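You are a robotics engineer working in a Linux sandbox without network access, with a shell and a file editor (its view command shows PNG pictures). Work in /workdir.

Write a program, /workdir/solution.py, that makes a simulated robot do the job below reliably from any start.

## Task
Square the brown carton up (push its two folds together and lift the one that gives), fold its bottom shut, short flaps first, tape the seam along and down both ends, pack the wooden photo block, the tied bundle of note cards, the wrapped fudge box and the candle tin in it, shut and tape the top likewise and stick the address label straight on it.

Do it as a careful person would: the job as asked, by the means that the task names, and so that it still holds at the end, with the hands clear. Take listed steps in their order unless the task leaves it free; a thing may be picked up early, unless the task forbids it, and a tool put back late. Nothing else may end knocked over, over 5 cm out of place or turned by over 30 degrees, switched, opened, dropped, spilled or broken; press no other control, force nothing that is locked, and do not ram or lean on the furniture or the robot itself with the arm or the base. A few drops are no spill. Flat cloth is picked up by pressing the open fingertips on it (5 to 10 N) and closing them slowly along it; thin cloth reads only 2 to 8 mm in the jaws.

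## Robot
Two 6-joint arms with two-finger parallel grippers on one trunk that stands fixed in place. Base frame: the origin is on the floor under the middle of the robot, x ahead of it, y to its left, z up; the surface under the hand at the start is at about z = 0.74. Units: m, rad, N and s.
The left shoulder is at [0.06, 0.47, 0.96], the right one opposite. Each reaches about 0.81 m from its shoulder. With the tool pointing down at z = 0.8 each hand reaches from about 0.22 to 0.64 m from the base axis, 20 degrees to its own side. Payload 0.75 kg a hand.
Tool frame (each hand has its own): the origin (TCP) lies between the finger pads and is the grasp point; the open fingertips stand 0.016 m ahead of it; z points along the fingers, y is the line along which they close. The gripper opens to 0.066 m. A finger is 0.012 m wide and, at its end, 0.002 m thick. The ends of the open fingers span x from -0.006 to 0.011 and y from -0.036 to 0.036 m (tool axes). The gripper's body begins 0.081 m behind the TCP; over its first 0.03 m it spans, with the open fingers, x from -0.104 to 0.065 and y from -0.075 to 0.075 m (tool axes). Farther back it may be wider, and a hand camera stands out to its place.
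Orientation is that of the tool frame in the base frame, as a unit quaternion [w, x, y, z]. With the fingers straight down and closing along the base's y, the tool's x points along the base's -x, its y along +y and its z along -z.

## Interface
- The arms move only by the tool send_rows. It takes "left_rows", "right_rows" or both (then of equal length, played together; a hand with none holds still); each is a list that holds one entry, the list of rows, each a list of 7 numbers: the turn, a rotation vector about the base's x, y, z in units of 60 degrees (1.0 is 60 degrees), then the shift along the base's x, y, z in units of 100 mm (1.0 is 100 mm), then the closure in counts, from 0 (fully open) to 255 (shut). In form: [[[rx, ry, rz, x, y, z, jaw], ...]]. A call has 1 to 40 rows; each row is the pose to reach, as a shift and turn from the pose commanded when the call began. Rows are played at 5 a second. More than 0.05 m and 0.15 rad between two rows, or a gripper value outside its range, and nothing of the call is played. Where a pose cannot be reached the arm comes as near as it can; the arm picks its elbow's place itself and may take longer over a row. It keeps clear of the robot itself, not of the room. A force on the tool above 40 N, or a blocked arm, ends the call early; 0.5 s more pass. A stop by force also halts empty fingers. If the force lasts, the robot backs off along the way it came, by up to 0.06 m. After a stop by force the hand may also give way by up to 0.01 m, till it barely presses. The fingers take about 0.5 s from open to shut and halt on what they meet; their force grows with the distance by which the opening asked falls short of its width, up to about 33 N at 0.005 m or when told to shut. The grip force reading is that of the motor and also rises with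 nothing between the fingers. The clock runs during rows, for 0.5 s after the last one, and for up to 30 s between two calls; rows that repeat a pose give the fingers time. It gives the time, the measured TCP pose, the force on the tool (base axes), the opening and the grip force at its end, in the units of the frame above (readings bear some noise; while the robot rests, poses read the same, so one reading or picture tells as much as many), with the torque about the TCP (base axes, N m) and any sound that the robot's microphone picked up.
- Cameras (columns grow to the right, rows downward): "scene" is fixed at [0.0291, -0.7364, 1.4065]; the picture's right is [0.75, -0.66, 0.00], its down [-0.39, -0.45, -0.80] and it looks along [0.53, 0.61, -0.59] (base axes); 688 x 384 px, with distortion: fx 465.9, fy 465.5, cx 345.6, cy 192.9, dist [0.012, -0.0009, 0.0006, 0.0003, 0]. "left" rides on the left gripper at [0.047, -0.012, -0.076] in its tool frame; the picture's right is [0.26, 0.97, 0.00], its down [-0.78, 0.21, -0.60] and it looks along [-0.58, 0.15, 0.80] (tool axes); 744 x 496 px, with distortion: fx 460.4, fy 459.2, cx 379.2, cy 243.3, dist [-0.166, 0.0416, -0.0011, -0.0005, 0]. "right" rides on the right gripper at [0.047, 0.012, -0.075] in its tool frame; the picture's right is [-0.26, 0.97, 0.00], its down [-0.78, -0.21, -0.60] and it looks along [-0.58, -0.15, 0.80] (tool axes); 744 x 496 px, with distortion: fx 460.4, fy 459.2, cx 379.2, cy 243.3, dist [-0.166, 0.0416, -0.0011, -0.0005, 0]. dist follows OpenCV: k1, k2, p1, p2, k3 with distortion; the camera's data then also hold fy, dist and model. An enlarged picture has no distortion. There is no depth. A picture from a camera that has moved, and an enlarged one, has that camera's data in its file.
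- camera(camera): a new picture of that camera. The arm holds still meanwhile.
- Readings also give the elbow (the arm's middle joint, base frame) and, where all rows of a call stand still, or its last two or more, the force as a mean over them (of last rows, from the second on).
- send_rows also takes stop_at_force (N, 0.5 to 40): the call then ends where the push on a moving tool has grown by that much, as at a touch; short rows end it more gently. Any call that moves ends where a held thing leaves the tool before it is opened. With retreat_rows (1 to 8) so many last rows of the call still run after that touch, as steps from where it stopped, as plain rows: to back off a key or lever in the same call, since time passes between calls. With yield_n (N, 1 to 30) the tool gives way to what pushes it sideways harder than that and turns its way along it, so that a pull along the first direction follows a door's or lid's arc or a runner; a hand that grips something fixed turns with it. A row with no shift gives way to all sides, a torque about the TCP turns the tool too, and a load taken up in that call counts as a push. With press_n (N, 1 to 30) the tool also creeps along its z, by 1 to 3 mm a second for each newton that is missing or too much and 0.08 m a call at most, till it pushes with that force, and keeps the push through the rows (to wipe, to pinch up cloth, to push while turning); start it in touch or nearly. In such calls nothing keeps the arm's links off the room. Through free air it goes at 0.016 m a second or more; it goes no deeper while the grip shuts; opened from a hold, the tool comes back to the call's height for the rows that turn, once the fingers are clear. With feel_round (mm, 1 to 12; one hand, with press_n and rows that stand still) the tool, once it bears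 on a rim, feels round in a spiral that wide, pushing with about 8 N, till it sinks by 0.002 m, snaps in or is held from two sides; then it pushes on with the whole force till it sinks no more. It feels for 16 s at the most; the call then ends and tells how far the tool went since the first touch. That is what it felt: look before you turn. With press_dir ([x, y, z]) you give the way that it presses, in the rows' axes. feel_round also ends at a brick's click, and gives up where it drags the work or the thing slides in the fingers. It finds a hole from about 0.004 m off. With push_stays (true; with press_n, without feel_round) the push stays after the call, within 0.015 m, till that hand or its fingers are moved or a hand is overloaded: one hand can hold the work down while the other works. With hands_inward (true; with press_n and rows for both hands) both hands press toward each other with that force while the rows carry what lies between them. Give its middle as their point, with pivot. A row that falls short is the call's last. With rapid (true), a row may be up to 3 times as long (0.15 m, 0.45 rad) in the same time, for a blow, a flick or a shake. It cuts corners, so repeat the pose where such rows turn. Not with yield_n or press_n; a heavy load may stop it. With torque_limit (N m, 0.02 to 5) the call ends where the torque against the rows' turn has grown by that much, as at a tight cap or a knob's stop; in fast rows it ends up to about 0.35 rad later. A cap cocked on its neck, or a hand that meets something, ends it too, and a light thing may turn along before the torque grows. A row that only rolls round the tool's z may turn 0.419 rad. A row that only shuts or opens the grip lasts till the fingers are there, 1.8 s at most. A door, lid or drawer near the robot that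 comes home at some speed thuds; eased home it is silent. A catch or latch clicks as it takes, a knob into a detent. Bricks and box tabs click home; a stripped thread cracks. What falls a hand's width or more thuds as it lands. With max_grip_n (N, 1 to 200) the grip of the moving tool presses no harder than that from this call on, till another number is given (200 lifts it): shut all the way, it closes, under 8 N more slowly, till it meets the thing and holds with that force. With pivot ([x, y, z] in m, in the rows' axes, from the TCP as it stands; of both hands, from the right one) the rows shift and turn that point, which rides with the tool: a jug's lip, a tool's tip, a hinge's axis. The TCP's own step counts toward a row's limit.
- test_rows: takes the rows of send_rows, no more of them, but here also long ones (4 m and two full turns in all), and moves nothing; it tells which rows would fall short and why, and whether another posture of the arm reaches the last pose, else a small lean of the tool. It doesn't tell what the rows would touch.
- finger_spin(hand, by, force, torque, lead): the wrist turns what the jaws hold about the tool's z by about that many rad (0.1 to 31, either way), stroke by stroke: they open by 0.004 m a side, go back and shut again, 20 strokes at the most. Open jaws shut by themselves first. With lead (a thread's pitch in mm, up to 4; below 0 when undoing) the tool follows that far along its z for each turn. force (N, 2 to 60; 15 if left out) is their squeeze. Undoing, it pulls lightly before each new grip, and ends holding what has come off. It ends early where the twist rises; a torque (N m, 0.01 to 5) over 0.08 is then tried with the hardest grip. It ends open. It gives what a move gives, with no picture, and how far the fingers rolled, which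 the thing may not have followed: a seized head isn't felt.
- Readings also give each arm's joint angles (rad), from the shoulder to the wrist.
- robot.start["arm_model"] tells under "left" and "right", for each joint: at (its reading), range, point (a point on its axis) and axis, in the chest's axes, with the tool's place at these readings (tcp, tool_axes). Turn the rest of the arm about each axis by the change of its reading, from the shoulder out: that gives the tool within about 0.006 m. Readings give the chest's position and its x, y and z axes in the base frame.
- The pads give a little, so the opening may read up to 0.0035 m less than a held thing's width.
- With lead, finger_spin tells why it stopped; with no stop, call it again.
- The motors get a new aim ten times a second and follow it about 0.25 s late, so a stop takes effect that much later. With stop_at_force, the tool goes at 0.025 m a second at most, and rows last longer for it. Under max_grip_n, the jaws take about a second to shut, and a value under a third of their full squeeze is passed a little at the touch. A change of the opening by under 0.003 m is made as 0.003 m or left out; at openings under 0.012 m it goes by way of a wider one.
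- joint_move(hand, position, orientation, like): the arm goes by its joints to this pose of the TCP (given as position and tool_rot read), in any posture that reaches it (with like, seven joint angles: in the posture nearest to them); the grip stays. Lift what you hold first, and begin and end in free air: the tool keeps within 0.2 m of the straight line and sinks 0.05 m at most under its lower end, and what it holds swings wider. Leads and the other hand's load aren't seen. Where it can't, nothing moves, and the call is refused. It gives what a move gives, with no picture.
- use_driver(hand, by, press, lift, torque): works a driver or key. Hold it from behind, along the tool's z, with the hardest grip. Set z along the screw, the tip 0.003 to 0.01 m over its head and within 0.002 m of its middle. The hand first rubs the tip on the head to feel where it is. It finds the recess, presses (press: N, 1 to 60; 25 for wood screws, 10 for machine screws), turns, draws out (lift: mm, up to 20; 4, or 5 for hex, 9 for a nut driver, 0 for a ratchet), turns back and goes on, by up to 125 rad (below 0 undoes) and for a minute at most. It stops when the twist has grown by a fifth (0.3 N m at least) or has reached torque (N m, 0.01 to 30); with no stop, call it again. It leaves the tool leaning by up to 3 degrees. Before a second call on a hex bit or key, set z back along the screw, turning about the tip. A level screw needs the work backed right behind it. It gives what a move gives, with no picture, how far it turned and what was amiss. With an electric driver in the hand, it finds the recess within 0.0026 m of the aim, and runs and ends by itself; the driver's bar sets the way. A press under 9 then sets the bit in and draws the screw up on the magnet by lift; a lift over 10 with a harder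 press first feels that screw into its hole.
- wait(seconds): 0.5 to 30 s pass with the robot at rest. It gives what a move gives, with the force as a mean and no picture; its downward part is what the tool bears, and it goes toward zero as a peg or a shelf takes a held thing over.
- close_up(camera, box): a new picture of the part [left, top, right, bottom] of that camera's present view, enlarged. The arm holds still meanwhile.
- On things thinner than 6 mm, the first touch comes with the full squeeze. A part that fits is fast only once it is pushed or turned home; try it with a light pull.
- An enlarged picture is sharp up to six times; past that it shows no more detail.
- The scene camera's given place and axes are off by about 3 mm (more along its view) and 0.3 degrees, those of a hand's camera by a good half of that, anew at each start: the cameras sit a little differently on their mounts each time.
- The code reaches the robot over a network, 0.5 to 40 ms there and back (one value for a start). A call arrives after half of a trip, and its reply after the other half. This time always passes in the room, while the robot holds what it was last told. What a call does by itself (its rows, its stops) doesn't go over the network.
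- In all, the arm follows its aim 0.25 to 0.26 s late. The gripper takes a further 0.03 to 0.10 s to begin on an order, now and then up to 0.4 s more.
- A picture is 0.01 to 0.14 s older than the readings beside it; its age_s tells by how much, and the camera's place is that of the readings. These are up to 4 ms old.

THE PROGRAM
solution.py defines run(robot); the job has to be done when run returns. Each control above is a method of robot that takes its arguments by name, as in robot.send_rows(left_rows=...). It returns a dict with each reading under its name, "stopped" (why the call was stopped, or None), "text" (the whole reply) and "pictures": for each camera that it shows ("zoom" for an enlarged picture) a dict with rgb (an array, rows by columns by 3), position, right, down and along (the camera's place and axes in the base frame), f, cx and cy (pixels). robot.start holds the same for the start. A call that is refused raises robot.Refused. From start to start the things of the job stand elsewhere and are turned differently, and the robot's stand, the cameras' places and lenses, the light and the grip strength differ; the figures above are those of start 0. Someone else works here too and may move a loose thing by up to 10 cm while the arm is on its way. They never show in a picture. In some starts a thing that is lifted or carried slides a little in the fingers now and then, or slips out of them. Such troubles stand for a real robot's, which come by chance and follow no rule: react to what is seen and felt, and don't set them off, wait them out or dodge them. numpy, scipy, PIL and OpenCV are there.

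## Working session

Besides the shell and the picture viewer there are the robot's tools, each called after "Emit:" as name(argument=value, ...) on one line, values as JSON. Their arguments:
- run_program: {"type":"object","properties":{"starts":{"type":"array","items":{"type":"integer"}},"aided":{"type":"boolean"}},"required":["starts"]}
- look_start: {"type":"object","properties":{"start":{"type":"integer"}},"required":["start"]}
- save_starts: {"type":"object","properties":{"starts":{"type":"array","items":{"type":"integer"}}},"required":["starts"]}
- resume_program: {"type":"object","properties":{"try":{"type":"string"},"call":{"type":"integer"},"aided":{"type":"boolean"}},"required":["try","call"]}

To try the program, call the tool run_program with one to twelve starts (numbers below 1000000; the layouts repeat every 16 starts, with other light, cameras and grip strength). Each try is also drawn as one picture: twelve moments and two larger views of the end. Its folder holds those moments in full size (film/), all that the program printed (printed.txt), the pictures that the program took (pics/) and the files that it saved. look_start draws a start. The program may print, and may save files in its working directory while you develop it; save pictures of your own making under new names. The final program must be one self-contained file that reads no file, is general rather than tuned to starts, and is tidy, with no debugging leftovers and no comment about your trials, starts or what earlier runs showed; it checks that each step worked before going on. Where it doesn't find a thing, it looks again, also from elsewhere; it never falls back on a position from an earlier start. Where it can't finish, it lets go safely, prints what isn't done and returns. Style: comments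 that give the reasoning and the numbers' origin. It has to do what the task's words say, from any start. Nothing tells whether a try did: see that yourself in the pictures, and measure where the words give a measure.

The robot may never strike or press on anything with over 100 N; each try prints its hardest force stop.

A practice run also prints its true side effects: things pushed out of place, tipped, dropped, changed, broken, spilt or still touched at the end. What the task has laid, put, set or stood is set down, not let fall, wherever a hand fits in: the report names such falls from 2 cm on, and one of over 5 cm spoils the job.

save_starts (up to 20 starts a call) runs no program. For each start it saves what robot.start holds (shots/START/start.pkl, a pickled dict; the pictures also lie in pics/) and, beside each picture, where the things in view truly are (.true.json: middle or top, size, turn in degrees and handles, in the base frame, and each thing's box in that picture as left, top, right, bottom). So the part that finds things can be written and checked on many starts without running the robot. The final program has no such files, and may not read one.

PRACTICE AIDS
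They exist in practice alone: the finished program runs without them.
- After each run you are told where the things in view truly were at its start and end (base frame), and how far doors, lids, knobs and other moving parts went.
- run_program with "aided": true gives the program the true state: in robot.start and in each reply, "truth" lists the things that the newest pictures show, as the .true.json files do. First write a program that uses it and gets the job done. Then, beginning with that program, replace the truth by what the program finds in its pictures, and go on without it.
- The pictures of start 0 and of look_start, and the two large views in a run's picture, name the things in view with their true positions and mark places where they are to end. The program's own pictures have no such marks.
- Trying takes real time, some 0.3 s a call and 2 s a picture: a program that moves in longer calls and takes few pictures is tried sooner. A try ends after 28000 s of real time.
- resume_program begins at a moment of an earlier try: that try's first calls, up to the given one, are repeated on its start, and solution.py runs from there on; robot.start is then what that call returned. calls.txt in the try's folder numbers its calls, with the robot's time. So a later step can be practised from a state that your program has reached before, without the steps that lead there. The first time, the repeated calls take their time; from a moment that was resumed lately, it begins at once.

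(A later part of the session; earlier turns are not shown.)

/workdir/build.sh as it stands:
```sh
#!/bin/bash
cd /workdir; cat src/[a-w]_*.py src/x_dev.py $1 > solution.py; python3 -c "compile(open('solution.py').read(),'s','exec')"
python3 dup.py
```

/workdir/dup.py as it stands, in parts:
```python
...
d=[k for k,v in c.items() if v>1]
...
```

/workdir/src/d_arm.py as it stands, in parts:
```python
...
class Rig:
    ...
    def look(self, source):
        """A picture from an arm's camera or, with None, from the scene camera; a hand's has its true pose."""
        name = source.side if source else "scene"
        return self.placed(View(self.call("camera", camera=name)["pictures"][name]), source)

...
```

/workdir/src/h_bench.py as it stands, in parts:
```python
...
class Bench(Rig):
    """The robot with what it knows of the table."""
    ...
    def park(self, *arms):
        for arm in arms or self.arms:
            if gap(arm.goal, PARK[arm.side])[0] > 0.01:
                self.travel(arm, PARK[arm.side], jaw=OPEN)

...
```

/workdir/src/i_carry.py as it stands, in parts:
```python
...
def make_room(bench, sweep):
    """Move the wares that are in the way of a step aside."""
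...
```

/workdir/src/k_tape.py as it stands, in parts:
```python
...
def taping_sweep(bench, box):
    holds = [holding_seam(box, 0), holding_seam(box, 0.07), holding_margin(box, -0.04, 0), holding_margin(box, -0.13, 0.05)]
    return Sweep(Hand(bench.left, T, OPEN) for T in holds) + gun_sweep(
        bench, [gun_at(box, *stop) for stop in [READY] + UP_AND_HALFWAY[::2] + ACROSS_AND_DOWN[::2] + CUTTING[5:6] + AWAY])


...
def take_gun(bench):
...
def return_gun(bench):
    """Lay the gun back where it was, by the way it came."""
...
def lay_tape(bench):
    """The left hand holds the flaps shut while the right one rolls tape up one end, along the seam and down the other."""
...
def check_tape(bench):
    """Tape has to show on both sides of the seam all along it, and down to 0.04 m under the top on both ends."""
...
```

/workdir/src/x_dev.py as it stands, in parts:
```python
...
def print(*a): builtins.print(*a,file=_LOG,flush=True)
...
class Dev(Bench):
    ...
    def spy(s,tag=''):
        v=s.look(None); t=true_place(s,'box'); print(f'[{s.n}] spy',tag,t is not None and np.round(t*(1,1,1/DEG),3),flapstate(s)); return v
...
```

```bash
cd /workdir && cat src/k_tape.py src/m_label.py src/x_dev.py
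```

```text
ROLLER = vec(0, 0, GUN_AXIS)
GUN_GRIP = at_tip(vec(-0.185, 0.031, GUN_AXIS - 0.017), aim(-Z, -Y))  # on the handle, as near the roll as there is room
GUN_LOAD = 0.6
HANDLE = 0.022

# The roller's way in the box's axes: x, height over the top, the gun's slant, and the face that it presses on. Its
# radius is 0.012 m. A stop is given twice where a face is first met. On the far wall the slant keeps the blade off the
# tape; it bites at about -42 degrees, and with the roller any lower the roll would meet the box's edge before that.
FACES = {None: 0 * X, "near": -X, "top": -Z, "far": X}
UP_AND_HALFWAY = [(0.14, -0.055, 25, None), (0.1155, -0.055, 25, "near"), (0.1155, -0.055, 25, "near"),
                  (0.1155, -0.03, 25, "near"), (0.1155, -0.002, 25, "near"), (0.116, 0.022, 25, None),
                  (0.095, 0.022, 20, None), (0.095, 0.012, 20, "top"), (0.095, 0.012, 20, "top"),
                  (0.06, 0.012, 10, "top"), (0.03, 0.012, 3, "top")]
ACROSS_AND_DOWN = [(-0.01, 0.012, -12, "top"), (-0.05, 0.012, -31, "top"), (-0.094, 0.012, -55, "top"),
                   (-0.124, 0.013, -58, None), (-0.124, -0.004, -58, None), (-0.1155, -0.004, -58, "far"),
                   (-0.1155, -0.004, -58, "far"), (-0.1155, -0.028, -58, "far"), (-0.1155, -0.053, -56, "far")]
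CUTTING = [(-0.1155, z, slant, "far") for z in (-0.051, -0.042) for slant in range(-50, -29, 4)]
AWAY = [(-0.14, -0.05, -38, None), (-0.16, 0.04, -15, None), (-0.05, 0.09, 0, None)]
ROLLER_PUSH = 6  # the tape takes from about 4 N on
READY = (0.2, -0.04, 0)


def gun_at(box, x, z, slant, *_):
    """The gun's pose with its roller over the seam's line. At no slant the handle points straight up."""
    u = -vec(math.sin(slant * DEG), 0, math.cos(slant * DEG))
    return box.T @ pose((x, 0, box.top + z), np.column_stack([u, cross(-Y, u), -Y])) @ pose(-ROLLER)


def holding_seam(box, z):
    """The left hand's open fingers press both long flaps down, at the end that is taped last."""
    return box.T @ hand_at((-0.06, 0, box.top + z), -20, 0, Y)


def holding_margin(box, x, z):
    """The left hand presses beside the tape's track, leaning out of the gun's way."""
    return box.T @ hand_at((x, 0.057, box.top + z), -15, 40, vec(-1, -0.3, 0))


def gun_sweep(bench, poses):
    return Sweep((Hand(bench.right, G @ GUN_GRIP, HANDLE, True) for G in poses),
                 (part.moved(G) for G in poses for part in bench.gun.parts))


def taping_sweep(bench, box):
    holds = [holding_seam(box, 0), holding_seam(box, 0.07), holding_margin(box, -0.04, 0), holding_margin(box, -0.13, 0.05)]
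    return Sweep(Hand(bench.left, T, OPEN) for T in holds) + gun_sweep(
        bench, [gun_at(box, *stop) for stop in [READY] + UP_AND_HALFWAY[::2] + ACROSS_AND_DOWN[::2] + CUTTING[5:6] + AWAY])


def raising(lying, ready, x, y, roll):
    """The gun's poses from lying to hanging ready; x, y is where the grip is while the gun is tipped up.

    Held level, it would twist in the fingers, so its nose stays on the table until it hangs steeply. It is first
    swung to point left, and the hand rolls a little, as that is the way which the wrist's range allows.
    """
    grip, yaw, poses = apply(lying, GUN_GRIP[:3, 3]), place_of(lying)[2], []
    for s in np.linspace(0, 1, 25):
        up = max(0, (s - 0.3) / 0.7)
        R = (rot_z(np.interp(s, (0, 0.3, 1), (yaw, 0.45 * yaw + 55 * DEG, 100 * DEG))) @ rot_y(up * 63 * DEG) @
             rot_x(-roll * DEG * max(0, 1 - 2 * up)))
        p = grip + vec(x - grip[0], y - grip[1], 0) * min(1, 2 * s) - R @ GUN_GRIP[:3, 3]
        if up:
            p[2] = TABLE - 0.008 * R[2, 0]
        poses.append(pose(p, R))
    a, b = apply(poses[-1], GUN_GRIP[:3, 3]), apply(ready, GUN_GRIP[:3, 3])
    turn = math.atan2(ready[1, 2], ready[0, 2]) % (2 * math.pi) - 100 * DEG
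    for s in np.linspace(0, 1, 25)[1:]:
        R = rot_z(100 * DEG + turn * s) @ rot_y((63 + 27 * min(1, 2 * s)) * DEG)
        poses.append(pose(a + (b - a) * s + 0.04 * math.sin(math.pi * s) * Z - R @ GUN_GRIP[:3, 3], R))
    return poses


def plan_raising(bench, box):
    arm, ready = bench.right, gun_at(box, *READY)
    solids = [solid.grown(-0.005) for solid in bench.fixtures(bench.gun)] + box.solids

    def merit(option):
        poses = raising(bench.gun.T, ready, *option)
        first = arm.chain.ik(poses[0] @ GUN_GRIP, True)
        # The forearm's roll starts near its limit, which has to be the one that it then turns away from.
        return -1 if first is None or first[3] < 0 else gun_sweep(bench, poses[:8] + poses[8::3]).merit(solids, ease=0.06)

    options = [(abs(x - 0.42) + abs(y + 0.48) + roll / 50, (x, y, roll))
               for x in (0.38, 0.42) for y in (-0.48, -0.52, -0.57) for roll in (5, 7.5, 10, 13, 16)]
    return choose(options, merit, "raising the tape gun")


def take_gun(bench):
    gun, arm, box = bench.gun, bench.right, bench.box
    bench.confirm(gun, bench.view([arm], gun, apply(gun.T, (-0.14, 0.04, 0.03)), vec(-0.15, 0, 1), 0.33))
    way = raising(gun.T, gun_at(box, *READY), *plan_raising(bench, box))
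    make_room(bench, gun_sweep(bench, way[::2]))
    T = way[0] @ GUN_GRIP
    bench.travel(arm, shifted(T, 0.07 * Z), flip=True, jaw=OPEN)
    bench.settle(arm)
    bench.go(arm, T, step=0.012)
    if arm.lag[2] < 0.006:
        bench.grip(arm, SHUT, max_grip_n=200)
    if abs(arm.width - HANDLE) > 0.005:
        bench.grip(arm, OPEN)
        bench.shift(arm, 0.08 * Z)
        raise Failed("the fingers miss the tape gun's handle")
    bench.hold(arm, gun, GUN_GRIP, 0)
    bench.gun_way = way
    move_gun(bench, range(1, len(way)))


def move_gun(bench, stations):
    """Along a part of the gun's way. The hand bears none of the weight at first, then some, then all."""
    arm = bench.right
    for share, group in itertools.groupby(stations, lambda k: (k >= 8) + (k >= 25)):
        arm.load = GUN_LOAD * share / 2
        bench.play({arm: [bench.gun_way[k] @ arm.grasp for k in group]})
        bench.check_grip(arm)


def return_gun(bench):
    """Lay the gun back where it was, by the way it came."""
    arm, way = bench.right, bench.gun_way
    bench.travel(arm, way[-1] @ arm.grasp, flip=True)
    move_gun(bench, range(len(way) - 2, -1, -1))
    bench.release(arm, OPEN)
    bench.shift(arm, 0.08 * Z, step=0.015)
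    bench.park(arm)


def roll_tape(bench, stops, misses):
    """`misses` tells for each face how far beyond its model the roller comes to rest; it is learnt on the way."""
    arm, box = bench.right, bench.box
    roller = arm.push_at = apply(inv(arm.grasp), ROLLER)
    for x, z, slant, face in stops:
        way = box.T[:3, :3] @ FACES[face]
        arm.push = ROLLER_PUSH * way
        bench.go(arm, shifted(gun_at(box, x, z, slant), misses[face] * way) @ arm.grasp, step=0.008)
        bench.check_grip(arm)
        beyond = (apply(arm.pose, roller) - apply(arm.goal, roller)) @ way
        misses[face] = np.clip(misses[face] + 0.8 * beyond, -0.008, 0.02)


def lay_tape(bench):
    """The left hand holds the flaps shut while the right one rolls tape up one end, along the seam and down the other."""
    left, box, misses = bench.left, bench.box, dict.fromkeys(FACES, 0.0)
    bench.see_box(arms=[left])
    bench.travel(left, holding_seam(box, 0.07), jaw=OPEN)
    left.push = -14 * Z
    bench.go(left, holding_seam(box, 0.002), step=0.006)
    box.flaps[:] = 90 * DEG
    roll_tape(bench, UP_AND_HALFWAY, misses)
    # The tape now keeps the flaps down. The left hand makes way, but still has to hold the box against the tape's pull.
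    left.push = np.zeros(3)
    bench.go(left, holding_seam(box, 0.03), shifted(holding_seam(box, 0.05), box.T[:3, :3] @ vec(-0.07, 0.03, 0)))
    bench.swing(left, holding_margin(box, -0.13, 0.05))
    bench.go(left, holding_margin(box, -0.04, 0.03), jaw=SHUT)
    left.push = -14 * Z
    bench.go(left, holding_margin(box, -0.04, 0.002), step=0.008)
    roll_tape(bench, ACROSS_AND_DOWN, misses)
    for stop in CUTTING:
        roll_tape(bench, [stop], misses)
        if "snap" in bench.heard:
            break
    roll_tape(bench, AWAY[:2], misses)
    left.push = np.zeros(3)
    bench.shift(left, box.T[:3, :3] @ vec(0, 0.04, 0.04))
    bench.park(left)
    roll_tape(bench, AWAY[2:], misses)
    box.taped = True


def check_tape(bench):
    """Tape has to show on both sides of the seam all along it, and down to 0.04 m under the top on both ends."""
    box = bench.box
    pictures = bench.see_box()
    parts = {"seam": patch(-0.09, 0.09, -0.006, 0.006, box.top, 10, 2)}
    for arm, side, name in zip(bench.arms, (-1, 1), ("far end", "near end")):
        parts[name] = vec(*[(side * (LONG + CARD / 2), y, box.top - z) for y in (-0.006, 0.006) for z in (0.015, 0.028, 0.04)])
        way = box.T[:3, :3] @ vec(1.3 * side, -0.3, 1)
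        pictures.append(bench.view([arm], box, apply(box.T, parts[name].mean(0)), way, 0.3))
    for name, points in parts.items():
        taped = False
        for picture in pictures:
            # The tape's colour is up to three times as deep as that of the card on either side; less where it glares.
            rows = apply(box.T, [points + y * Y for y in (0, -0.048, 0.048)])
            uv, seen = picture.pixels(rows)
            depth = np.linalg.norm(sample(picture.chroma, uv), axis=2)
            hidden = box.solids[0].grown(-0.001).hides(picture.eye, rows[0])
            taped = taped | (seen.all(0) & ~hidden & (depth[0] > 1.15 * depth[1:].max(0)))
        if taped.mean() < 0.8:
            raise Failed(f"the tape isn't on the {name}")


def tape_once(bench):
    make_room(bench, taping_sweep(bench, bench.box))
    bench.park(bench.left)
    bench.attempt(take_gun)
    lay_tape(bench)
    return_gun(bench)
    check_tape(bench)


def tape_seam(bench):
    bench.attempt(tape_once, tries=2)


PINCH = -0.04  # the label stands out over its feeder from x = -0.057 to -0.034
# The fingertips' x and height in the label's axes, and their pitch. Drawn off backward and up, the label peels free.
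PEELING = [(PINCH, -0.001, 15), (-0.05, 0.009, 15), (-0.09, 0.019, 15), (-0.14, 0.049, 15), (-0.14, 0.12, 15)]
# The free end hangs down and lands first, so the hand draws back as it sinks and the label lies down without a hump.
LAYING = [(-0.026, 0.062, 15), (-0.028, 0.042, 15), (-0.036, 0.024, 17), (PINCH, 0.011, 20)]


def pinching(F, skew, x, z, pitch, back=0.0):
    """The left hand, closing upright; `skew` turns it about the fingertips, and `back` draws it back along itself."""
    return F @ at_tip(vec(x, 0, z) - back * heading(skew), rot_z(skew) @ aim(rot_y(pitch * DEG) @ X, Z))


def dabbing(F, x, z):
    return F @ hand_at((x, 0, z), 11, 0, -Y)


def label_frames(bench, box):
    return shifted(bench.label.T, LABEL_LEVEL * Z), shifted(box.T, box.top * Z)


def label_sweeps(bench, box, skew):
    F, top = label_frames(bench, box)
    fetch = [pinching(F, skew, *stop) for stop in PEELING + [(*PEELING[0], 0.06)]]
    lay = [pinching(top, skew, *stop) for stop in LAYING + [(*LAYING[-1], 0.09)]]
    dabs = [Hand(bench.right, dabbing(top, x, z), 0.043) for x in (0.04, -0.047) for z in (0, 0.06)]
    return [Sweep(Hand(bench.left, T, 0.022, True) for T in poses) for poses in (fetch, lay)] + [Sweep(dabs, box.solids)]


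def plan_label(bench):
    """Where the box is to stand, and the skew of the pinch. The level hand needs the room before the feeder."""
    def merit(option):
        box = Box(option[0], RIM_UPRIGHT, [90] * 4)
        fetch, lay, dabs = label_sweeps(bench, box, option[1])
        value = min(fetch.merit(bench.fixtures(bench.label) + box.solids), (lay + dabs).merit(bench.fixtures()))
        return value if value <= 0 or option[0] is bench.box.place else min(value, caging_merit(bench, box))

    places = [(0, bench.box.place)] + [(0.15 - y / 5, vec(x, y, yaw * DEG)) for x in bench.front + vec(0.09, 0.13)
                                       for y in np.arange(-0.26, -0.05, 0.04) for yaw in (-90, -70, -50)]
    return choose([(cost + abs(skew) / 100, (place, skew * DEG)) for cost, place in places for skew in (0, 15, -15, -30, -40)],
                  merit, "the address label")


def take_label(bench, skew):
    label, arm = bench.label, bench.left
    middle = label.T[:3, 3] + LABEL_LEVEL * Z
    bench.confirm(label, *(bench.view([arm], label, middle, way, 0.24) for way in (vec(-0.3, 0.1, 1), vec(-1, 0.5, 0.8))))
    F = shifted(label.T, LABEL_LEVEL * Z)
    bench.travel(arm, pinching(F, skew, PINCH, 0.004, 15, 0.055), flip=True, jaw=0.022)
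    bench.settle(arm)
    bench.go(arm, pinching(F, skew, *PEELING[0]), step=0.01)
    bench.settle(arm)
    bench.grip(arm, SHUT, max_grip_n=200)
    bench.go(arm, *(pinching(F, skew, *stop) for stop in PEELING[1:-1]), step=0.007)
    bench.go(arm, pinching(F, skew, *PEELING[-1]))


def dab(bench, top, x):
    arm = bench.right
    bench.go(arm, dabbing(top, x, 0.015))
    arm.push = -6 * Z
    bench.go(arm, dabbing(top, x, 0.001), step=0.005)


def stick_label(bench):
    """The left hand lays the label along the seam; the right one presses it on, the far end first."""
    left, right = bench.arms
    place, skew = plan_label(bench)
    bench.attempt(slide_box, place)
    bench.park(right)
    bench.attempt(take_label, skew)
    top = label_frames(bench, bench.box)[1]
    bench.travel(left, pinching(top, skew, LAYING[0][0], 0.11, 15), flip=True)
    bench.go(left, pinching(top, skew, *LAYING[0]))
    bench.settle(left)
    bench.go(left, *(pinching(top, skew, *stop) for stop in LAYING[1:]), step=0.005)
    bench.travel(right, dabbing(top, 0.04, 0.07), jaw=0.043)
    for x in (0.04, 0.005):
        dab(bench, top, x)
        if x > 0.01:
            right.push = np.zeros(3)
            bench.go(right, dabbing(top, x, 0.015), step=0.008)
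    bench.grip(left, 0.008)
    for back, step in ((0.012, 0.004), (0.045, 0.008), (0.09, 0.02)):
        bench.go(left, pinching(top, skew, *LAYING[-1], back), step=step)
    bench.park(left)
    for x in (0.005, -0.022, -0.047, 0.047):
        dab(bench, top, x)
        right.push = np.zeros(3)
        bench.go(right, dabbing(top, x, 0.015), step=0.008)
    bench.go(right, dabbing(top, 0.047, 0.07))


import pickle, builtins, os, time, traceback, sys
np.set_printoptions(suppress=True,precision=4,linewidth=200)
_LOG=open('out.txt','w')
def print(*a): builtins.print(*a,file=_LOG,flush=True)
RESUME=None; STOP=99; main=None; SPY=True
_D=None
class _P(pickle.Pickler):
    def persistent_id(s,o): return o.__name__ if isinstance(o,type) and globals().get(o.__name__) is o and o.__module__=='<run_path>' else None
class _U(pickle.Unpickler):
    def persistent_load(s,n): return globals()[n]
def where(n=2):
    f=sys._getframe(1); names=[]
    while f:
        c=f.f_code.co_name
        if c not in('call','play','go','both','shift','grip','swing','look','placed','attempt','where','check','accept','_accept','_baccept','recover','travel','run','picture') and not c.startswith(('<','_')) and f.f_code.co_filename==where.__code__.co_filename: names.append(c)
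        f=f.f_back
    return '<'.join(names[:n])
TRUE={'photo block':'wooden photo block','note cards':'tied bundle of note cards','fudge box':'wrapped fudge box','candle tin':'candle tin','tape gun':'red tape gun','address label':'address label'}
def true_place(d,name):
    t=d.truth.get(TRUE.get(name))
    if name=='box':
        t=d.truth.get('brown carton inside')
        return t and vec(*t['top'][:2],t['yaw']*DEG)
    if not t: return None
    T=pose(t['centre'],rot_z(t['yaw']*DEG))
    if name=='tape gun': T=T@pose((0.1455,-0.0475,0))
    if name=='address label': T=T@pose(R=rot_z(math.pi/2))
    return place_of(T)
def _err(name,p):
    t=true_place(_D,name)
    return '' if t is None else f' err {np.round((p[:2]-t[:2])*1e3,1)} {wrap(p[2]-t[2],math.pi)/DEG:.1f}'
def flapstate(d):
    return ' '.join(''.join(w[0] for w in k[13:].replace(' flap','').split())+f"={t['now']:.0f}" for k,t in sorted(d.truth.items()) if 'now' in t and 'carton' in k and abs(t['now'])>1.5 and k[13:] not in('back wall','right wall'))
_ta,_ba=Thing.accept,Box.accept
def _accept(s,fit,colour):
    ok=_ta(s,fit,colour); print(f'[{_D.n}]   {"saw" if ok else "NOT"} {s.name} {np.round(fit.p*(1,1,1/DEG),3)} sup {fit.support:.2f} col {colour:.2f}{_err(s.name,fit.p)} @{where(3)}'); return ok
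def _baccept(s,fit):
    ok=_ba(s,fit); print(f'[{_D.n}]   {"saw" if ok else "NOT"} box {np.round(fit.p[:2],3)} {np.round(fit.p[2:]/DEG)} sup {fit.support:.2f}{_err("box",fit.p)} | {flapstate(_D)} @{where(3)}'); return ok
Thing.accept,Box.accept=_accept,_baccept
class Dev(Bench):
    def __init__(s,robot):
        s.n=0; s.truth={}; s.now={}; s.log=[]; s.last=robot.start; s.mem={}; s.k=0; s.t=0; s.said=None
        Bench.__init__(s,robot); s.note(robot.start)
    def note(s,r):
        if r.get('truth'): s.now={t['name']:t for t in r['truth']}; s.truth.update(s.now)
    def call(s,name,**kw):
        s.n+=1
        try: r=Bench.call(s,name,**kw)
        except s.robot.Refused as e: print(f'[{s.n}] REFUSED {name} {e} @{where()}'); raise
        s.last=r; s.note(r)
        ex=[l for l in r['text'].split('\n') if not l.startswith(('left_','right_','chest','time','left joints','right joints','stops so far'))]
        if ex and name not in('camera','close_up'):
            key=(ex[0][:10],where())
            if key!=s.said or 'snap' in ex[0]: print(f'[{s.n}] !',[e[:260] for e in ex],'@',where())
            s.said=key
        if 'time' in r: s.t=r['time']
        s.log.append((s.n,name,where(3),{k:v for k,v in kw.items() if 'rows' not in k},[(a.pose,a.goal,a.force,a.width) for a in s.arms],r.get('truth')))
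        return r
    def recover(s,why): print(f'[{s.n}] RETRY: {why}'); Bench.recover(s,why)
    def hold(s,arm,thing,*a): print(f'[{s.n}]   {arm.side} holds {thing.name} w={arm.width}'); Bench.hold(s,arm,thing,*a)
    def placed(s,view,source):
        v=Bench.placed(s,view,source); d=dict(v.__dict__); d['arm']=source and source.side; d['truth']=s.now; d['mount']=source and source.mount
        d['hands']=[(a.q.copy(),a.width) for a in s.arms]; d['where']=where(3); d['poses']=[a.pose for a in s.arms]
        d['box']=s.box and (s.box.state,s.box.rim); d['grey']=source and s.grey.get(source.side); d['table']=TABLE
        d['rgb']=cv2.imencode('.png',v.rgb)[1]; os.makedirs('views',exist_ok=True); pickle.dump(d,open(f'views/{s.n:04d}.pkl','wb')); return v
    def show(s,a,tag='',F=np.eye(4)):
        e=rotvec(a.pose[:3,:3]@a.goal[:3,:3].T)/DEG
        print(f"[{s.n}] {tag} {a.side[0]} tip={np.round(apply(inv(F),a.tip),4)} lag={np.round(a.lag@F[:3,:3]*1000,1)} rot={np.round(e,1)} F={np.round(a.force@F[:3,:3],1)} w={a.width}")
    def mark(s,name):
        st={k:v for k,v in s.__dict__.items() if k not in('robot','log','last')}
        os.makedirs('marks',exist_ok=True); f=open(f'marks/{name}.pkl','wb'); _P(f).dump(st); f.close(); print('== mark',name,'call',s.n,'t',round(s.t))
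    def spy(s,tag=''):
        v=s.look(None); t=true_place(s,'box'); print(f'[{s.n}] spy',tag,t is not None and np.round(t*(1,1,1/DEG),3),flapstate(s)); return v
def upgrade(d):
    for old,new in zip(d.wares+[d.flat,d.gun,d.label],wares()+[flat_carton(),tape_gun(),address_label()]):
        place=old.place; old.__dict__.update(new.__dict__); old.place=place
def steps(d,stop=99):
    acts=[a for _,acts in STEPS for a in acts]
    while d.k<min(stop,len(acts)):
        t0=time.process_time(); a=acts[d.k]; a(d); d.k+=1
        if a is plan_spots: print('   ',{k:np.round(np.multiply(v,(1,1,1/DEG,1/DEG)[:len(v)]),3).tolist() for k,v in d.spots.items()},d.front,d.edge)
        if SPY and d.k>3: d.spy()
        print(f'   {a.__name__} done, cpu {time.process_time()-t0:.0f}'); d.mark(d.k)
def run(robot):
    global _D
    if RESUME:
        c=[_U(open(f'/workdir/runs/{r}/marks/{m}.pkl','rb')).load() for r,m in (RESUME if isinstance(RESUME,list) else [RESUME])]
        d=Dev.__new__(Dev); d.__dict__.update(min(c,key=lambda st:abs(st['t']-robot.start.get('time',0))+1e3*np.linalg.norm(st['left'].read[:3,3]-robot.start.get('left_position',0)))); d.robot=robot; d.log=[]; d.last=robot.start; d.said=None
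        if d.box and not hasattr(d.box,'taped'): d.box.taped=False
        upgrade(d)
    else: d=Dev(robot)
    _D=d
    try:
        if main: main(d,d.left,d.right)
        else: steps(d,STOP)
        print('END')
    except Exception as e: print(f'[{d.n}] FAILED',repr(e),[f'{f.name}:{f.lineno}' for f in traceback.extract_tb(e.__traceback__)][2:])
    finally: pickle.dump(d.log,open('log.pkl','wb'))
```

```bash
cd /workdir && cat src/f_sight.py src/b_cam.py; cat lib.py; cat lg.py; cat gl.py; cat bl.py
```

```text
# Colours as steps from the table's grey in the plane (log R/G, log B/G), where light and shadow look alike:
# the step's direction and spread in degrees, and the lengths at which it begins to count, counts fully, is too long.
PAINTS = {"card": (-57, 14, 0.10, 0.22, 0.8), "mint": (-147, 28, 0.03, 0.10, 0.5), "pink": (15, 25, 0.06, 0.16, 0.7),
          "purple": (62, 20, 0.08, 0.30, 1.6), "photo": (-96, 16, 0.08, 0.30, 2.0), "red": (-4, 16, 0.25, 0.60, 2.5),
          "orange": (-66, 16, 0.55, 0.85, 2.5), "slate": (120, 30, 0.015, 0.05, 0.25)}


def sample(image, uv, fill=0.0):
    """The image's values at the pixels uv."""
    flat = np.clip(uv, -9, 9999).astype(np.float32).reshape(-1, 2)
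    rows = np.resize(flat, (len(flat) // 500 + 1, 500, 2))  # remap takes no side over 32767
    out = cv2.remap(image, rows, None, cv2.INTER_LINEAR, borderValue=(fill,) * 3)
    return out.reshape((-1,) + image.shape[2:])[:len(flat)].reshape(uv.shape[:-1] + image.shape[2:])


class Picture:
    """A view made ready for searching. `grey` is the table's colour in that camera, `hidden_by` what is in the way."""

    def __init__(self, view, grey=(0, 0), hidden_by=()):
        self.view, self.eye, self.hidden_by = view, view.T[:3, 3], list(hidden_by)
        self.image = cv2.GaussianBlur(view.rgb.astype(np.float32), (0, 0), 0.8)
        free = ~finger_mask(view, 8) if view.arm else np.ones((view.h, view.w), bool)
        self.free = cv2.erode(free.astype(np.float32), np.ones((5, 5)), borderValue=0)
        log = np.log(cv2.GaussianBlur(self.image, (0, 0), 1.0) + 4)
        self.light = log[..., 1] - np.median(log[..., 1][free])
        self.chroma = log[..., ::2] - log[..., 1:2] - np.float32(grey)
        self.paints = {}

    def paint(self, name):
        """How much each pixel looks like that paint, 0 to 1."""
        if name not in self.paints:
            length = np.linalg.norm(self.chroma, axis=2)
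            if name == "light":
                like = np.clip((self.light + 1.4) / 1.7, 0, 1)
            elif name == "edge":
                layers = np.dstack([self.light, 1.5 * self.chroma])
                slope = np.linalg.norm(np.dstack(np.gradient(layers, axis=(0, 1))), axis=2)
                like = cv2.GaussianBlur(np.clip(slope / 0.05 - 0.4, 0, 1), (0, 0), 1.5)
            else:
                way, spread, some, full, most = PAINTS[name]
                off = wrap(np.arctan2(self.chroma[..., 1], self.chroma[..., 0]) / DEG - way, 360) / spread
                like = np.exp(-off ** 4 / 2) * np.interp(length, (some, full, most, most * 1.2), (0, 1, 1, 0))
            self.paints[name] = like.astype(np.float32)
        return self.paints[name]

    def pixels(self, points):
        """Where the points show, and whether they do."""
        uv = self.view.project(points)
        seen = (sample(self.free, uv) > 0.99) & ((points - self.eye) @ self.view.T[:3, 2] > 0.03)
        for solid in self.hidden_by:
            seen &= ~solid.hides(self.eye, points.reshape(-1, 3)).reshape(seen.shape)
        return uv, seen

    def contrast(self, ends, reach):
        """For pieces of line in the picture: their normals, and the edge strength at offsets along these."""
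        along = ends[:, 1] - ends[:, 0]
        normal = np.c_[-along[:, 1], along[:, 0]] / (np.linalg.norm(along, axis=1, keepdims=True) + 1e-9)
        offsets = np.arange(-reach - 1, reach + 1.01, 0.5)
        points = ends[:, :1] + along[:, None] * np.linspace(0.1, 0.9, 7)[:, None]
        uv = points[:, :, None] + normal[:, None, None] * offsets[:, None]
        # Averaging along the piece wipes out grain and print. Steps count relative to the brightness, so that
        # they are the same in a shadow; a step in colour counts more, as no shadow makes one.
        rgb = sample(self.image, uv).mean(1)
        step = (rgb[:, 4:] - rgb[:, :-4]) / (rgb[:, 4:] + rgb[:, :-4] + 24) * 2
        grey = step.mean(2)
        strength = np.sqrt(grey ** 2 + 4 * ((step - grey[..., None]) ** 2).sum(2))
        return normal, offsets[2:-2], strength * (sample(self.free, uv[:, 3, 2:-2]) > 0.99)


def table_grey(views):
    """The table's colour in these views of one camera: the commonest nearly grey colour at its level."""
    spots = np.stack(np.meshgrid(np.arange(0.3, 0.6, 0.004), np.arange(-0.6, 0.15, 0.004), [TABLE]), -1).reshape(-1, 3)
    colours = []
    for view in views:
        picture = Picture(view)
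        uv, seen = picture.pixels(spots)
        colours.append(sample(picture.chroma, uv[seen])[sample(picture.light, uv[seen]) > -0.3])
    counts, r, b = np.histogram2d(*np.concatenate(colours).T, bins=(60, 40), range=((-0.3, 0.3), (-0.22, 0.18)))
    i, j = np.unravel_index(cv2.GaussianBlur(counts, (0, 0), 1.5).argmax(), counts.shape)
    return vec(r[i], b[j]) + 0.005


def colour_match(pictures, spots, places):
    """For each place (x, y, yaw): how well the spots, a list of (paint, weight, points), look as they should."""
    score = np.zeros(len(places))
    for paint, weight, p in spots:
        points = spread_out(p, places)
        like, count = np.zeros(points.shape[:2]), np.zeros(points.shape[:2])
        for picture in pictures:
            uv, seen = picture.pixels(points)
            like += sample(picture.paint(paint), uv) * seen
            count += seen
        score += weight * like.sum(1) / (count.sum(1) + 0.15 * len(p))  # a place that is barely seen scores little
    return score


def search(pictures, spots, low, high, step):
    """The place between `low` and `high` with the best colour match, on finer and finer grids."""
    low, high, step = vec(*low), vec(*high), vec(*step)
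    for _ in range(3):
        axes = [np.linspace(a, b, math.ceil((b - a) / d - 1e-6) + 1) for a, b, d in zip(low, high, step)]
        places = np.stack(np.meshgrid(*axes), -1).reshape(-1, 3)
        score = np.concatenate([colour_match(pictures, spots, places[i:i + 3000]) for i in range(0, len(places), 3000)])
        best = places[score.argmax()]
        low, high, step = best - step * (high > low), best + step * (high > low), step / 2.5
    return best


def edge_misses(picture, variants, width, only=None, step=0.012):
    """Compare the edges of variants[0], a list of solids, with the picture, out to about `width` (m) beside them.

    Gives for each piece of edge in sight: how far off the picture shows it (pixels), how clearly (0 to 1), the
    width in pixels, and how far it moves in each of the other variants.
    """
    parts = variants[0]
    own = [part.edges(picture.eye, step)[:None if only is None or k in only else 0] / part.half
           for k, part in enumerate(parts)]
    index = np.repeat(np.arange(len(parts)), [len(e) for e in own])
    ends = np.array([np.concatenate([apply(q.T, e * q.half) for q, e in zip(v, own)]) for v in variants])
    uv, seen = picture.pixels(ends[0])
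    middle = ends[0].mean(1)
    keep = seen.all(1) & (np.linalg.norm(uv[:, 1] - uv[:, 0], axis=1) > 3)
    for k, part in enumerate(parts):
        keep &= (index == k) | ~part.grown(-0.0005).hides(picture.eye, middle)
    if not keep.any():
        return np.zeros(0), np.zeros(0), np.zeros(0), np.zeros((0, len(variants) - 1))
    sigma = np.maximum(width * picture.view.K[0, 0] / np.linalg.norm(middle[keep] - picture.eye, axis=1), 1.2)
    normal, offsets, strength = picture.contrast(uv[keep], math.ceil(min(2.5 * sigma.max(), 60)))
    peak = (strength >= np.roll(strength, 1, 1)) & (strength >= np.roll(strength, -1, 1))
    peak[:, [0, -1]] = False
    merit = peak * strength ** 2 / (strength ** 2 + 0.12 ** 2) * np.exp(-(offsets / sigma[:, None]) ** 2 / 2)
    rows, at = np.arange(len(merit)), np.clip(merit.argmax(1), 1, len(offsets) - 2)
    a, b, c = (strength[rows, at + k] for k in (-1, 0, 1))
    miss = offsets[at] + np.clip(0.25 * (c - a) / np.maximum(2 * b - a - c, 1e-6), -0.25, 0.25)
    moved = picture.view.project(ends[:, keep].mean(2))
    return miss, merit[rows, at], sigma, ((moved[1:] - moved[0]) * normal).sum(2).T


def edge_marks(pictures, parts, width, only=None):
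    """For each piece of the parts' edges in sight, how clearly the pictures show it: 0 to 1."""
    return np.minimum(np.concatenate([edge_misses(picture, [parts], width, only)[1] for picture in pictures]) / 0.4, 1)


class Fit:
    """Fits the edges of model(p), a list of solids, to pictures, starting at a guess for p with this spread.

    The band in which edges are looked for shrinks from `reach` to about a pixel.
    """

    def __init__(self, pictures, model, guess, spread, reach=0.006):
        guess, spread = np.array(guess, float), np.array(spread, float)
        self.p = guess.copy()
        for width in np.r_[np.geomspace(reach, 0.0012, 7), 0.0012]:
            variants = [model(self.p)] + [model(self.p + 1e-4 * e) for e in np.eye(len(guess))]
            H, g = np.diag(spread ** -2), (guess - self.p) / spread ** 2
            for picture in pictures:
                miss, merit, sigma, J = edge_misses(picture, variants, width)
                weighted = J.T * merit / sigma ** 2 / 1e-4
                H, g = H + weighted @ J / 1e-4, g + weighted @ miss
            self.p = self.p + np.linalg.solve(H, g)
        self.doubt = np.sqrt(np.diag(np.linalg.inv(H)))
        marks = edge_marks(pictures, model(self.p), 0.0012)
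        self.support = marks.sum() / (len(marks) + 3)  # the share of the edges that show; little if few are in sight


class View:
    """One picture with its camera."""

    def __init__(self, pic):
        self.rgb = np.ascontiguousarray(pic["rgb"])
        self.h, self.w = self.rgb.shape[:2]
        axes = np.column_stack([pic["right"], pic["down"], pic["along"]])
        u, _, vt = np.linalg.svd(axes)
        self.T = pose(pic["position"], u @ vt)
        self.K = np.array([[pic["f"], 0, pic["cx"]], [0, pic.get("fy", pic["f"]), pic["cy"]], [0, 0, 1.0]])
        self.dist = np.array(pic.get("dist", np.zeros(5)), float)

    def project(self, pts, T=None):
        T = self.T if T is None else T
        c = (np.asarray(pts, float) - T[:3, 3]) @ T[:3, :3]
        depth = np.maximum(c[..., 2], 1e-3)
        x, y = c[..., 0] / depth, c[..., 1] / depth
        r2 = np.minimum(x * x + y * y, 2.0)
        k1, k2, p1, p2, k3 = self.dist
        s = 1 + r2 * (k1 + r2 * (k2 + r2 * k3))
        xd = x * s + 2 * p1 * x * y + p2 * (r2 + 2 * x * x)
        yd = y * s + p1 * (r2 + 2 * y * y) + 2 * p2 * x * y
        return np.stack([self.K[0, 0] * xd + self.K[0, 2], self.K[1, 1] * yd + self.K[1, 2]], -1)

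    def rays(self, uv):
        n = cv2.undistortPointsIter(np.asarray(uv, float).reshape(-1, 1, 2), self.K, self.dist, None, None,
                                    (cv2.TERM_CRITERIA_COUNT, 20, 0)).reshape(-1, 2)
        return np.c_[n, np.ones(len(n))] @ self.T[:3, :3].T

    def on_level(self, uv, z):
        d = self.rays(uv)
        return self.T[:3, 3] + d * ((z - self.T[2, 3]) / np.minimum(d[:, 2], -1e-3))[:, None]
import json,pickle,glob,os,sys,time
from PIL import Image
for _f in sorted(glob.glob('/workdir/src/[a-w]_*.py')): exec(compile(open(_f).read(),_f,'exec'))
np.set_printoptions(suppress=True,precision=4,linewidth=200)
def load(path):
    j=json.load(open(path.replace('.png','.json'))); j['rgb']=np.array(Image.open(path).convert('RGB')); return View(j)
def save(a,f='/workdir/v/m.png'): Image.fromarray(a).save(f)
class FakeRobot:
    def __init__(s,start): s.start=start
def fake_rig(n=0): return Rig(FakeRobot(pickle.load(open(f'/workdir/shots/{n}/start.pkl','rb'))))
def tile(ims,cols,w=None,f='/workdir/v/m.png'):
    if w: ims=[cv2.resize(i,(w,int(i.shape[0]*w/i.shape[1])),interpolation=cv2.INTER_AREA) for i in ims]
    H=max(i.shape[0] for i in ims);W=max(i.shape[1] for i in ims); M=np.zeros((H*((len(ims)+cols-1)//cols),W*cols,3),np.uint8)
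    for k,i in enumerate(ims): M[(k//cols)*H:(k//cols)*H+i.shape[0],(k%cols)*W:(k%cols)*W+i.shape[1]]=i if i.ndim==3 else i[...,None]
    save(M,f)
def views(run,rig=None):
    out=[]
    for f in sorted(glob.glob(f'/workdir/runs/{run}/views/*.pkl')):
        v=View.__new__(View); v.__dict__.update(pickle.load(open(f,'rb'))); v.rgb=cv2.imdecode(v.rgb,1); v.n=int(os.path.basename(f)[:4]); v.side=v.arm
        if v.arm:
            a=type('A',(),{})(); a.mount=v.mount; a.side=v.arm; v.arm=a
        out.append(v)
    return out
def last(): return sorted(os.listdir('/workdir/runs'))[-1]
def ortho(v,F,u0,u1,v0,v1,res=0.0005,grid=0.01):
    us=np.arange(u0,u1,res); vs=np.arange(v1,v0,-res)
    P=apply(F,np.stack(np.broadcast_arrays(us[None,:],vs[:,None],0.0),-1)); uv=v.project(P).astype(np.float32)
    im=cv2.remap(v.rgb,uv[...,0],uv[...,1],cv2.INTER_CUBIC)
    if grid:
        for a in np.arange(math.ceil(u0/grid),u1/grid):
            for b in np.arange(math.ceil(v0/grid),v1/grid):
                big=a%5==0 and b%5==0; c=(int(round((a*grid-u0)/res)),int(round((v1-b*grid)/res))); cv2.circle(im,c,2 if big else 1,(0,255,0) if big else (0,255,255),-1)
                if big: cv2.putText(im,f'{a*grid*1000:.0f},{b*grid*1000:.0f}',(c[0]+2,c[1]-3),0,0.33,(0,255,0))
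    return im
def overlay(v,parts,col=(0,255,0),im=None):
    im=v.rgb.copy() if im is None else im; eye=v.T[:3,3]
    for k,p in enumerate(parts):
        e=apply(p.T,p.edges(eye,0.006))
        if not len(e): continue
        keep=np.ones(len(e),bool)
        for j,q in enumerate(parts):
            if j!=k: keep&=~q.grown(-0.0005).hides(eye,e.mean(1))
        for a,b in v.project(e[keep]):
            if max(abs(a).max(),abs(b).max())<5000: cv2.line(im,tuple((a*16).astype(int)),tuple(((a+b)*8).astype(int)),col,1,cv2.LINE_AA,4)
    return im
def mark(run,k):
    class U(pickle.Unpickler):
        def persistent_load(s,n): return globals()[n]
    d=Bench.__new__(Bench); d.__dict__.update(U(open(f'/workdir/runs/{run}/marks/{k}.pkl','rb')).load())
    if d.box and not hasattr(d.box,'taped'): d.box.taped=False
    return d
# print the log of a run: lg.py run from to [l|r] [x y yaw]
from lib import *
run=sys.argv[1] if sys.argv[1]!='-' else last(); a,b=int(sys.argv[2]),int(sys.argv[3]); sides=sys.argv[4] if len(sys.argv)>4 else 'lr'
B=np.eye(4) if len(sys.argv)<8 else on_table(float(sys.argv[5]),float(sys.argv[6]),float(sys.argv[7])*DEG)
for n,name,w,kw,arms,tr in pickle.load(open(f'runs/{run}/log.pkl','rb')):
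    if a<=n<=b:
        print(n,name[:4],w.split('<')[0],*[f"| {s} {np.round(apply(inv(B),tip_of(P))*1e3).astype(int)} lag {np.round((P-G)[:3,3]@B[:3,:3]*1e3).astype(int)} r{gap(P,G)[1]/DEG:.1f} F{np.round(F@B[:3,:3]).astype(int)} w{wd*1e3:.0f}" for s,(P,G,F,wd) in zip('lr',arms) if s in sides])
# gun truth in the hand and roller in the box: gl.py run from to
from lib import *
run=sys.argv[1] if sys.argv[1]!='-' else last(); a,b=int(sys.argv[2]),int(sys.argv[3])
B=None
for n,name,w,kw,arms,tr in pickle.load(open(f'runs/{run}/log.pkl','rb')):
    T={t['name']:t for t in tr or []}
    if 'brown carton inside' in T:
        t=T['brown carton inside']; y=t['yaw']*DEG
        if math.cos(y+50*DEG)<0: y+=math.pi
        B=pose(t['top'],rot_z(y))
    if a<=n<=b and 'red tape gun' in T:
        g=T['red tape gun']; P,Gl,F,wd=arms[1]; G=P@inv(GUN_GRIP)
        c=apply(inv(G),g['centre'])-(-0.1455,0.0475,GUN_AXIS); h=apply(inv(G),g['handles'][0])-(-0.2388,0.031,GUN_AXIS)
        u=inv(B)[:3,:3]@G[:3,0]
        print(n,w.split('<')[0][:9],'c',np.round(c*1e3).astype(int),'h',np.round(h*1e3).astype(int),'tilt',g['tilt'],'| roller',np.round(apply(inv(B)@G,ROLLER)*1e3).astype(int),'goal',np.round(apply(inv(B)@Gl@inv(GUN_GRIP),ROLLER)*1e3).astype(int),f'sl {math.degrees(math.atan2(-u[0],-u[2])):.0f}','box',np.round(B[:2,3]*1e3).astype(int),f'{place_of(B)[2]/DEG:.0f}')
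# box truth per call, with the tips in the true box's axes: bl.py run from to
from lib import *
run=sys.argv[1] if sys.argv[1]!='-' else last(); a,b=int(sys.argv[2]),int(sys.argv[3])
for n,name,w,kw,arms,tr in pickle.load(open(f'runs/{run}/log.pkl','rb')):
    T={t['name']:t for t in tr or []}
    if a<=n<=b and 'brown carton inside' in T and name=='send_rows':
        t=T['brown carton inside']; y=t['yaw']*DEG
        if math.cos(y+60*DEG)<0: y+=math.pi
        B=on_table(*t['top'][:2],y)
        fl=' '.join(''.join(w[0] for w in k[13:].replace(' flap','').split())+f"={t['now']:.0f}" for k,t in sorted(T.items()) if 'now' in t and 'carton' in k and abs(t['now'])>1.5 and k[13:] not in('back wall','right wall'))
        print(n,w.split('<')[0][:8],np.round(B[:2,3]*1e3).astype(int),f'{y/DEG:.0f}',fl,*[f"| {np.round(apply(inv(B),tip_of(P))*1e3).astype(int)} lag {np.round((P-G)[:3,3]@B[:3,:3]*1e3).astype(int)}" for (P,G,F,wd) in arms])
```

```bash
cd /workdir && grep -E "== mark" runs/082_start44/out.txt | head -9; mkdir -p ex; cat > ex/e44.py <<'E'
RESUME=[('082_start44',7)]
def main(d,L,R):
    make_room(d, taping_sweep(d, d.box)); d.park(L)
    ho=Bench.hold
    def hold(s,arm,*a):
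        ho(s,arm,*a); s.look(arm); s.spy('held')
    Bench.hold=hold
    take_gun(d); d.look(R); d.spy('raised')
    rt=globals()['roll_tape']
    def roll(bench,stops,misses):
        for s in stops:
            rt(bench,[s],misses); print(bench.n,s,{k:round(v*1e3,1) for k,v in misses.items()}); bench.spy()
        bench.look(R)
    globals()['roll_tape']=roll
    lay_tape(d); return_gun(d); check_tape(d)
E
./build.sh ex/e44.py
```

```text
== mark 1 call 55 t 140
== mark 2 call 80 t 185
== mark 3 call 80 t 185
== mark 4 call 139 t 274
== mark 5 call 193 t 384
== mark 6 call 208 t 429
== mark 7 call 244 t 566
unused ['turned']
unused method View on_level
```

Emit:
resume_program(try="082_start44", call=244, aided=true)

```text
start 44: the program ran to its end; ended at 785 s after 137 calls; force stops 0; side effects: none; picture: runs/083_start44/film.png
truly, at the start (base frame, m): brown carton middle [0.434, -0.226, 0.742], turned -107.0 degrees; wooden photo block middle [0.323, 0.01, 0.752], turned -93.0 degrees; brown carton inside top [0.394, -0.214, 0.813], turned -107.0 degrees; tied bundle of note cards middle [0.292, -0.101, 0.75], turned 173.0 degrees; wrapped fudge box middle [0.458, -0.004, 0.757], turned -145.0 degrees; candle tin middle [0.374, 0.105, 0.757], turned -63.0 degrees; address label middle [0.592, 0.036, 0.815], turned -67.0 degrees; brown carton back wall middle [0.394, -0.36, 0.751], turned to 178.0 degrees (shut 90.0, open 0.0); brown carton right wall middle [0.385, -0.389, 0.744], turned to 2.0 degrees (shut 90.0, open 0.0); brown carton back bottom flap middle [0.314, -0.336, 0.751], turned to 0.0 degrees (shut 90.0, open 0.0); brown carton right bottom flap middle [0.309, -0.366, 0.744], turned to -0.0 degrees (shut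 90.0, open 0.0); brown carton back top flap middle [0.474, -0.384, 0.751], turned to 0.0 degrees (shut 90.0, open 0.0); brown carton right top flap middle [0.462, -0.411, 0.744], turned to -0.0 degrees (shut 90.0, open 0.0); brown carton front bottom flap middle [0.354, -0.202, 0.742], turned to 0.0 degrees (shut 90.0, open 0.0); brown carton left wall middle [0.443, -0.197, 0.748], turned to 2.0 degrees (shut 90.0, open 0.0); brown carton front top flap middle [0.514, -0.25, 0.742], turned to 0.0 degrees (shut 90.0, open 0.0)
truly, at the end (base frame, m): brown carton middle [0.319, -0.131, 0.859], turned -48.0 degrees; wooden photo block middle [0.573, 0.211, 0.752], turned 90.0 degrees; brown carton inside top [0.372, -0.083, 0.901], turned -48.0 degrees; tied bundle of note cards middle [0.502, 0.15, 0.75], turned -135.0 degrees; wrapped fudge box middle [0.311, 0.213, 0.757], turned -90.0 degrees; candle tin middle [0.442, 0.21, 0.757], turned -64.0 degrees; address label middle [0.592, 0.036, 0.815], turned -67.0 degrees; brown carton left wall middle [0.305, -0.009, 0.859], turned to 88.2 degrees (shut 90.0, open 0.0); brown carton left bottom flap middle [0.329, -0.036, 0.903], turned to 90.0 degrees (shut 90.0, open 0.0); brown carton right wall middle [0.442, -0.16, 0.859], turned to 88.2 degrees (shut 90.0, open 0.0); brown carton right bottom flap middle [0.419, -0.133, 0.903], turned to 90.0 degrees (shut 90.0, open 0.0); carton leaflet middle [0.724, -0.266, 0.873], turned -90.0 degrees; brown carton front bottom flap middle [0.346, -0.107, 0.907], turned to 90.3 degrees (shut 90.0, open 0.0); brown carton left top flap middle [0.305, -0.009, 0.779], turned to 0.0 degrees (shut 90.0, open 0.0); brown carton right top flap middle [0.442, -0.16, 0.779],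 turned to -0.0 degrees (shut 90.0, open 0.0); brown carton back bottom flap middle [0.402, -0.062, 0.907], turned to 90.3 degrees (shut 90.0, open 0.0)
truly, parts that move: brown carton back wall turns from 90 (shut) to 0 (open) degrees: 178 at the start, 48.1 to 178 on the way, 91.8 at the end; brown carton right wall turns from 90 (shut) to 0 (open) degrees: 2 at the start, 2 to 131.8 on the way, 88.2 at the end; brown carton back bottom flap turns from 90 (shut) to 0 (open) degrees: 0 at the start, 0 to 90.3 on the way, 90.3 at the end; brown carton right bottom flap turns from 90 (shut) to 0 (open) degrees: -0 at the start, -0.6 to 147.8 on the way, 90 at the end; brown carton back top flap turns from 90 (shut) to 0 (open) degrees: 0 at the start, -2.5 to 3.3 on the way, -0.2 at the end; brown carton right top flap turns from 90 (shut) to 0 (open) degrees: -0 at the start, -0 to -0 on the way, -0 at the end; brown carton front bottom flap turns from 90 (shut) to 0 (open) degrees: 0 at the start, 0 to 90.4 on the way, 90.3 at the end; brown carton left wall turns from 90 (shut) to 0 (open) degrees: 2 at the start, 2 to 131.8 on the way, 88.2 at the end
```

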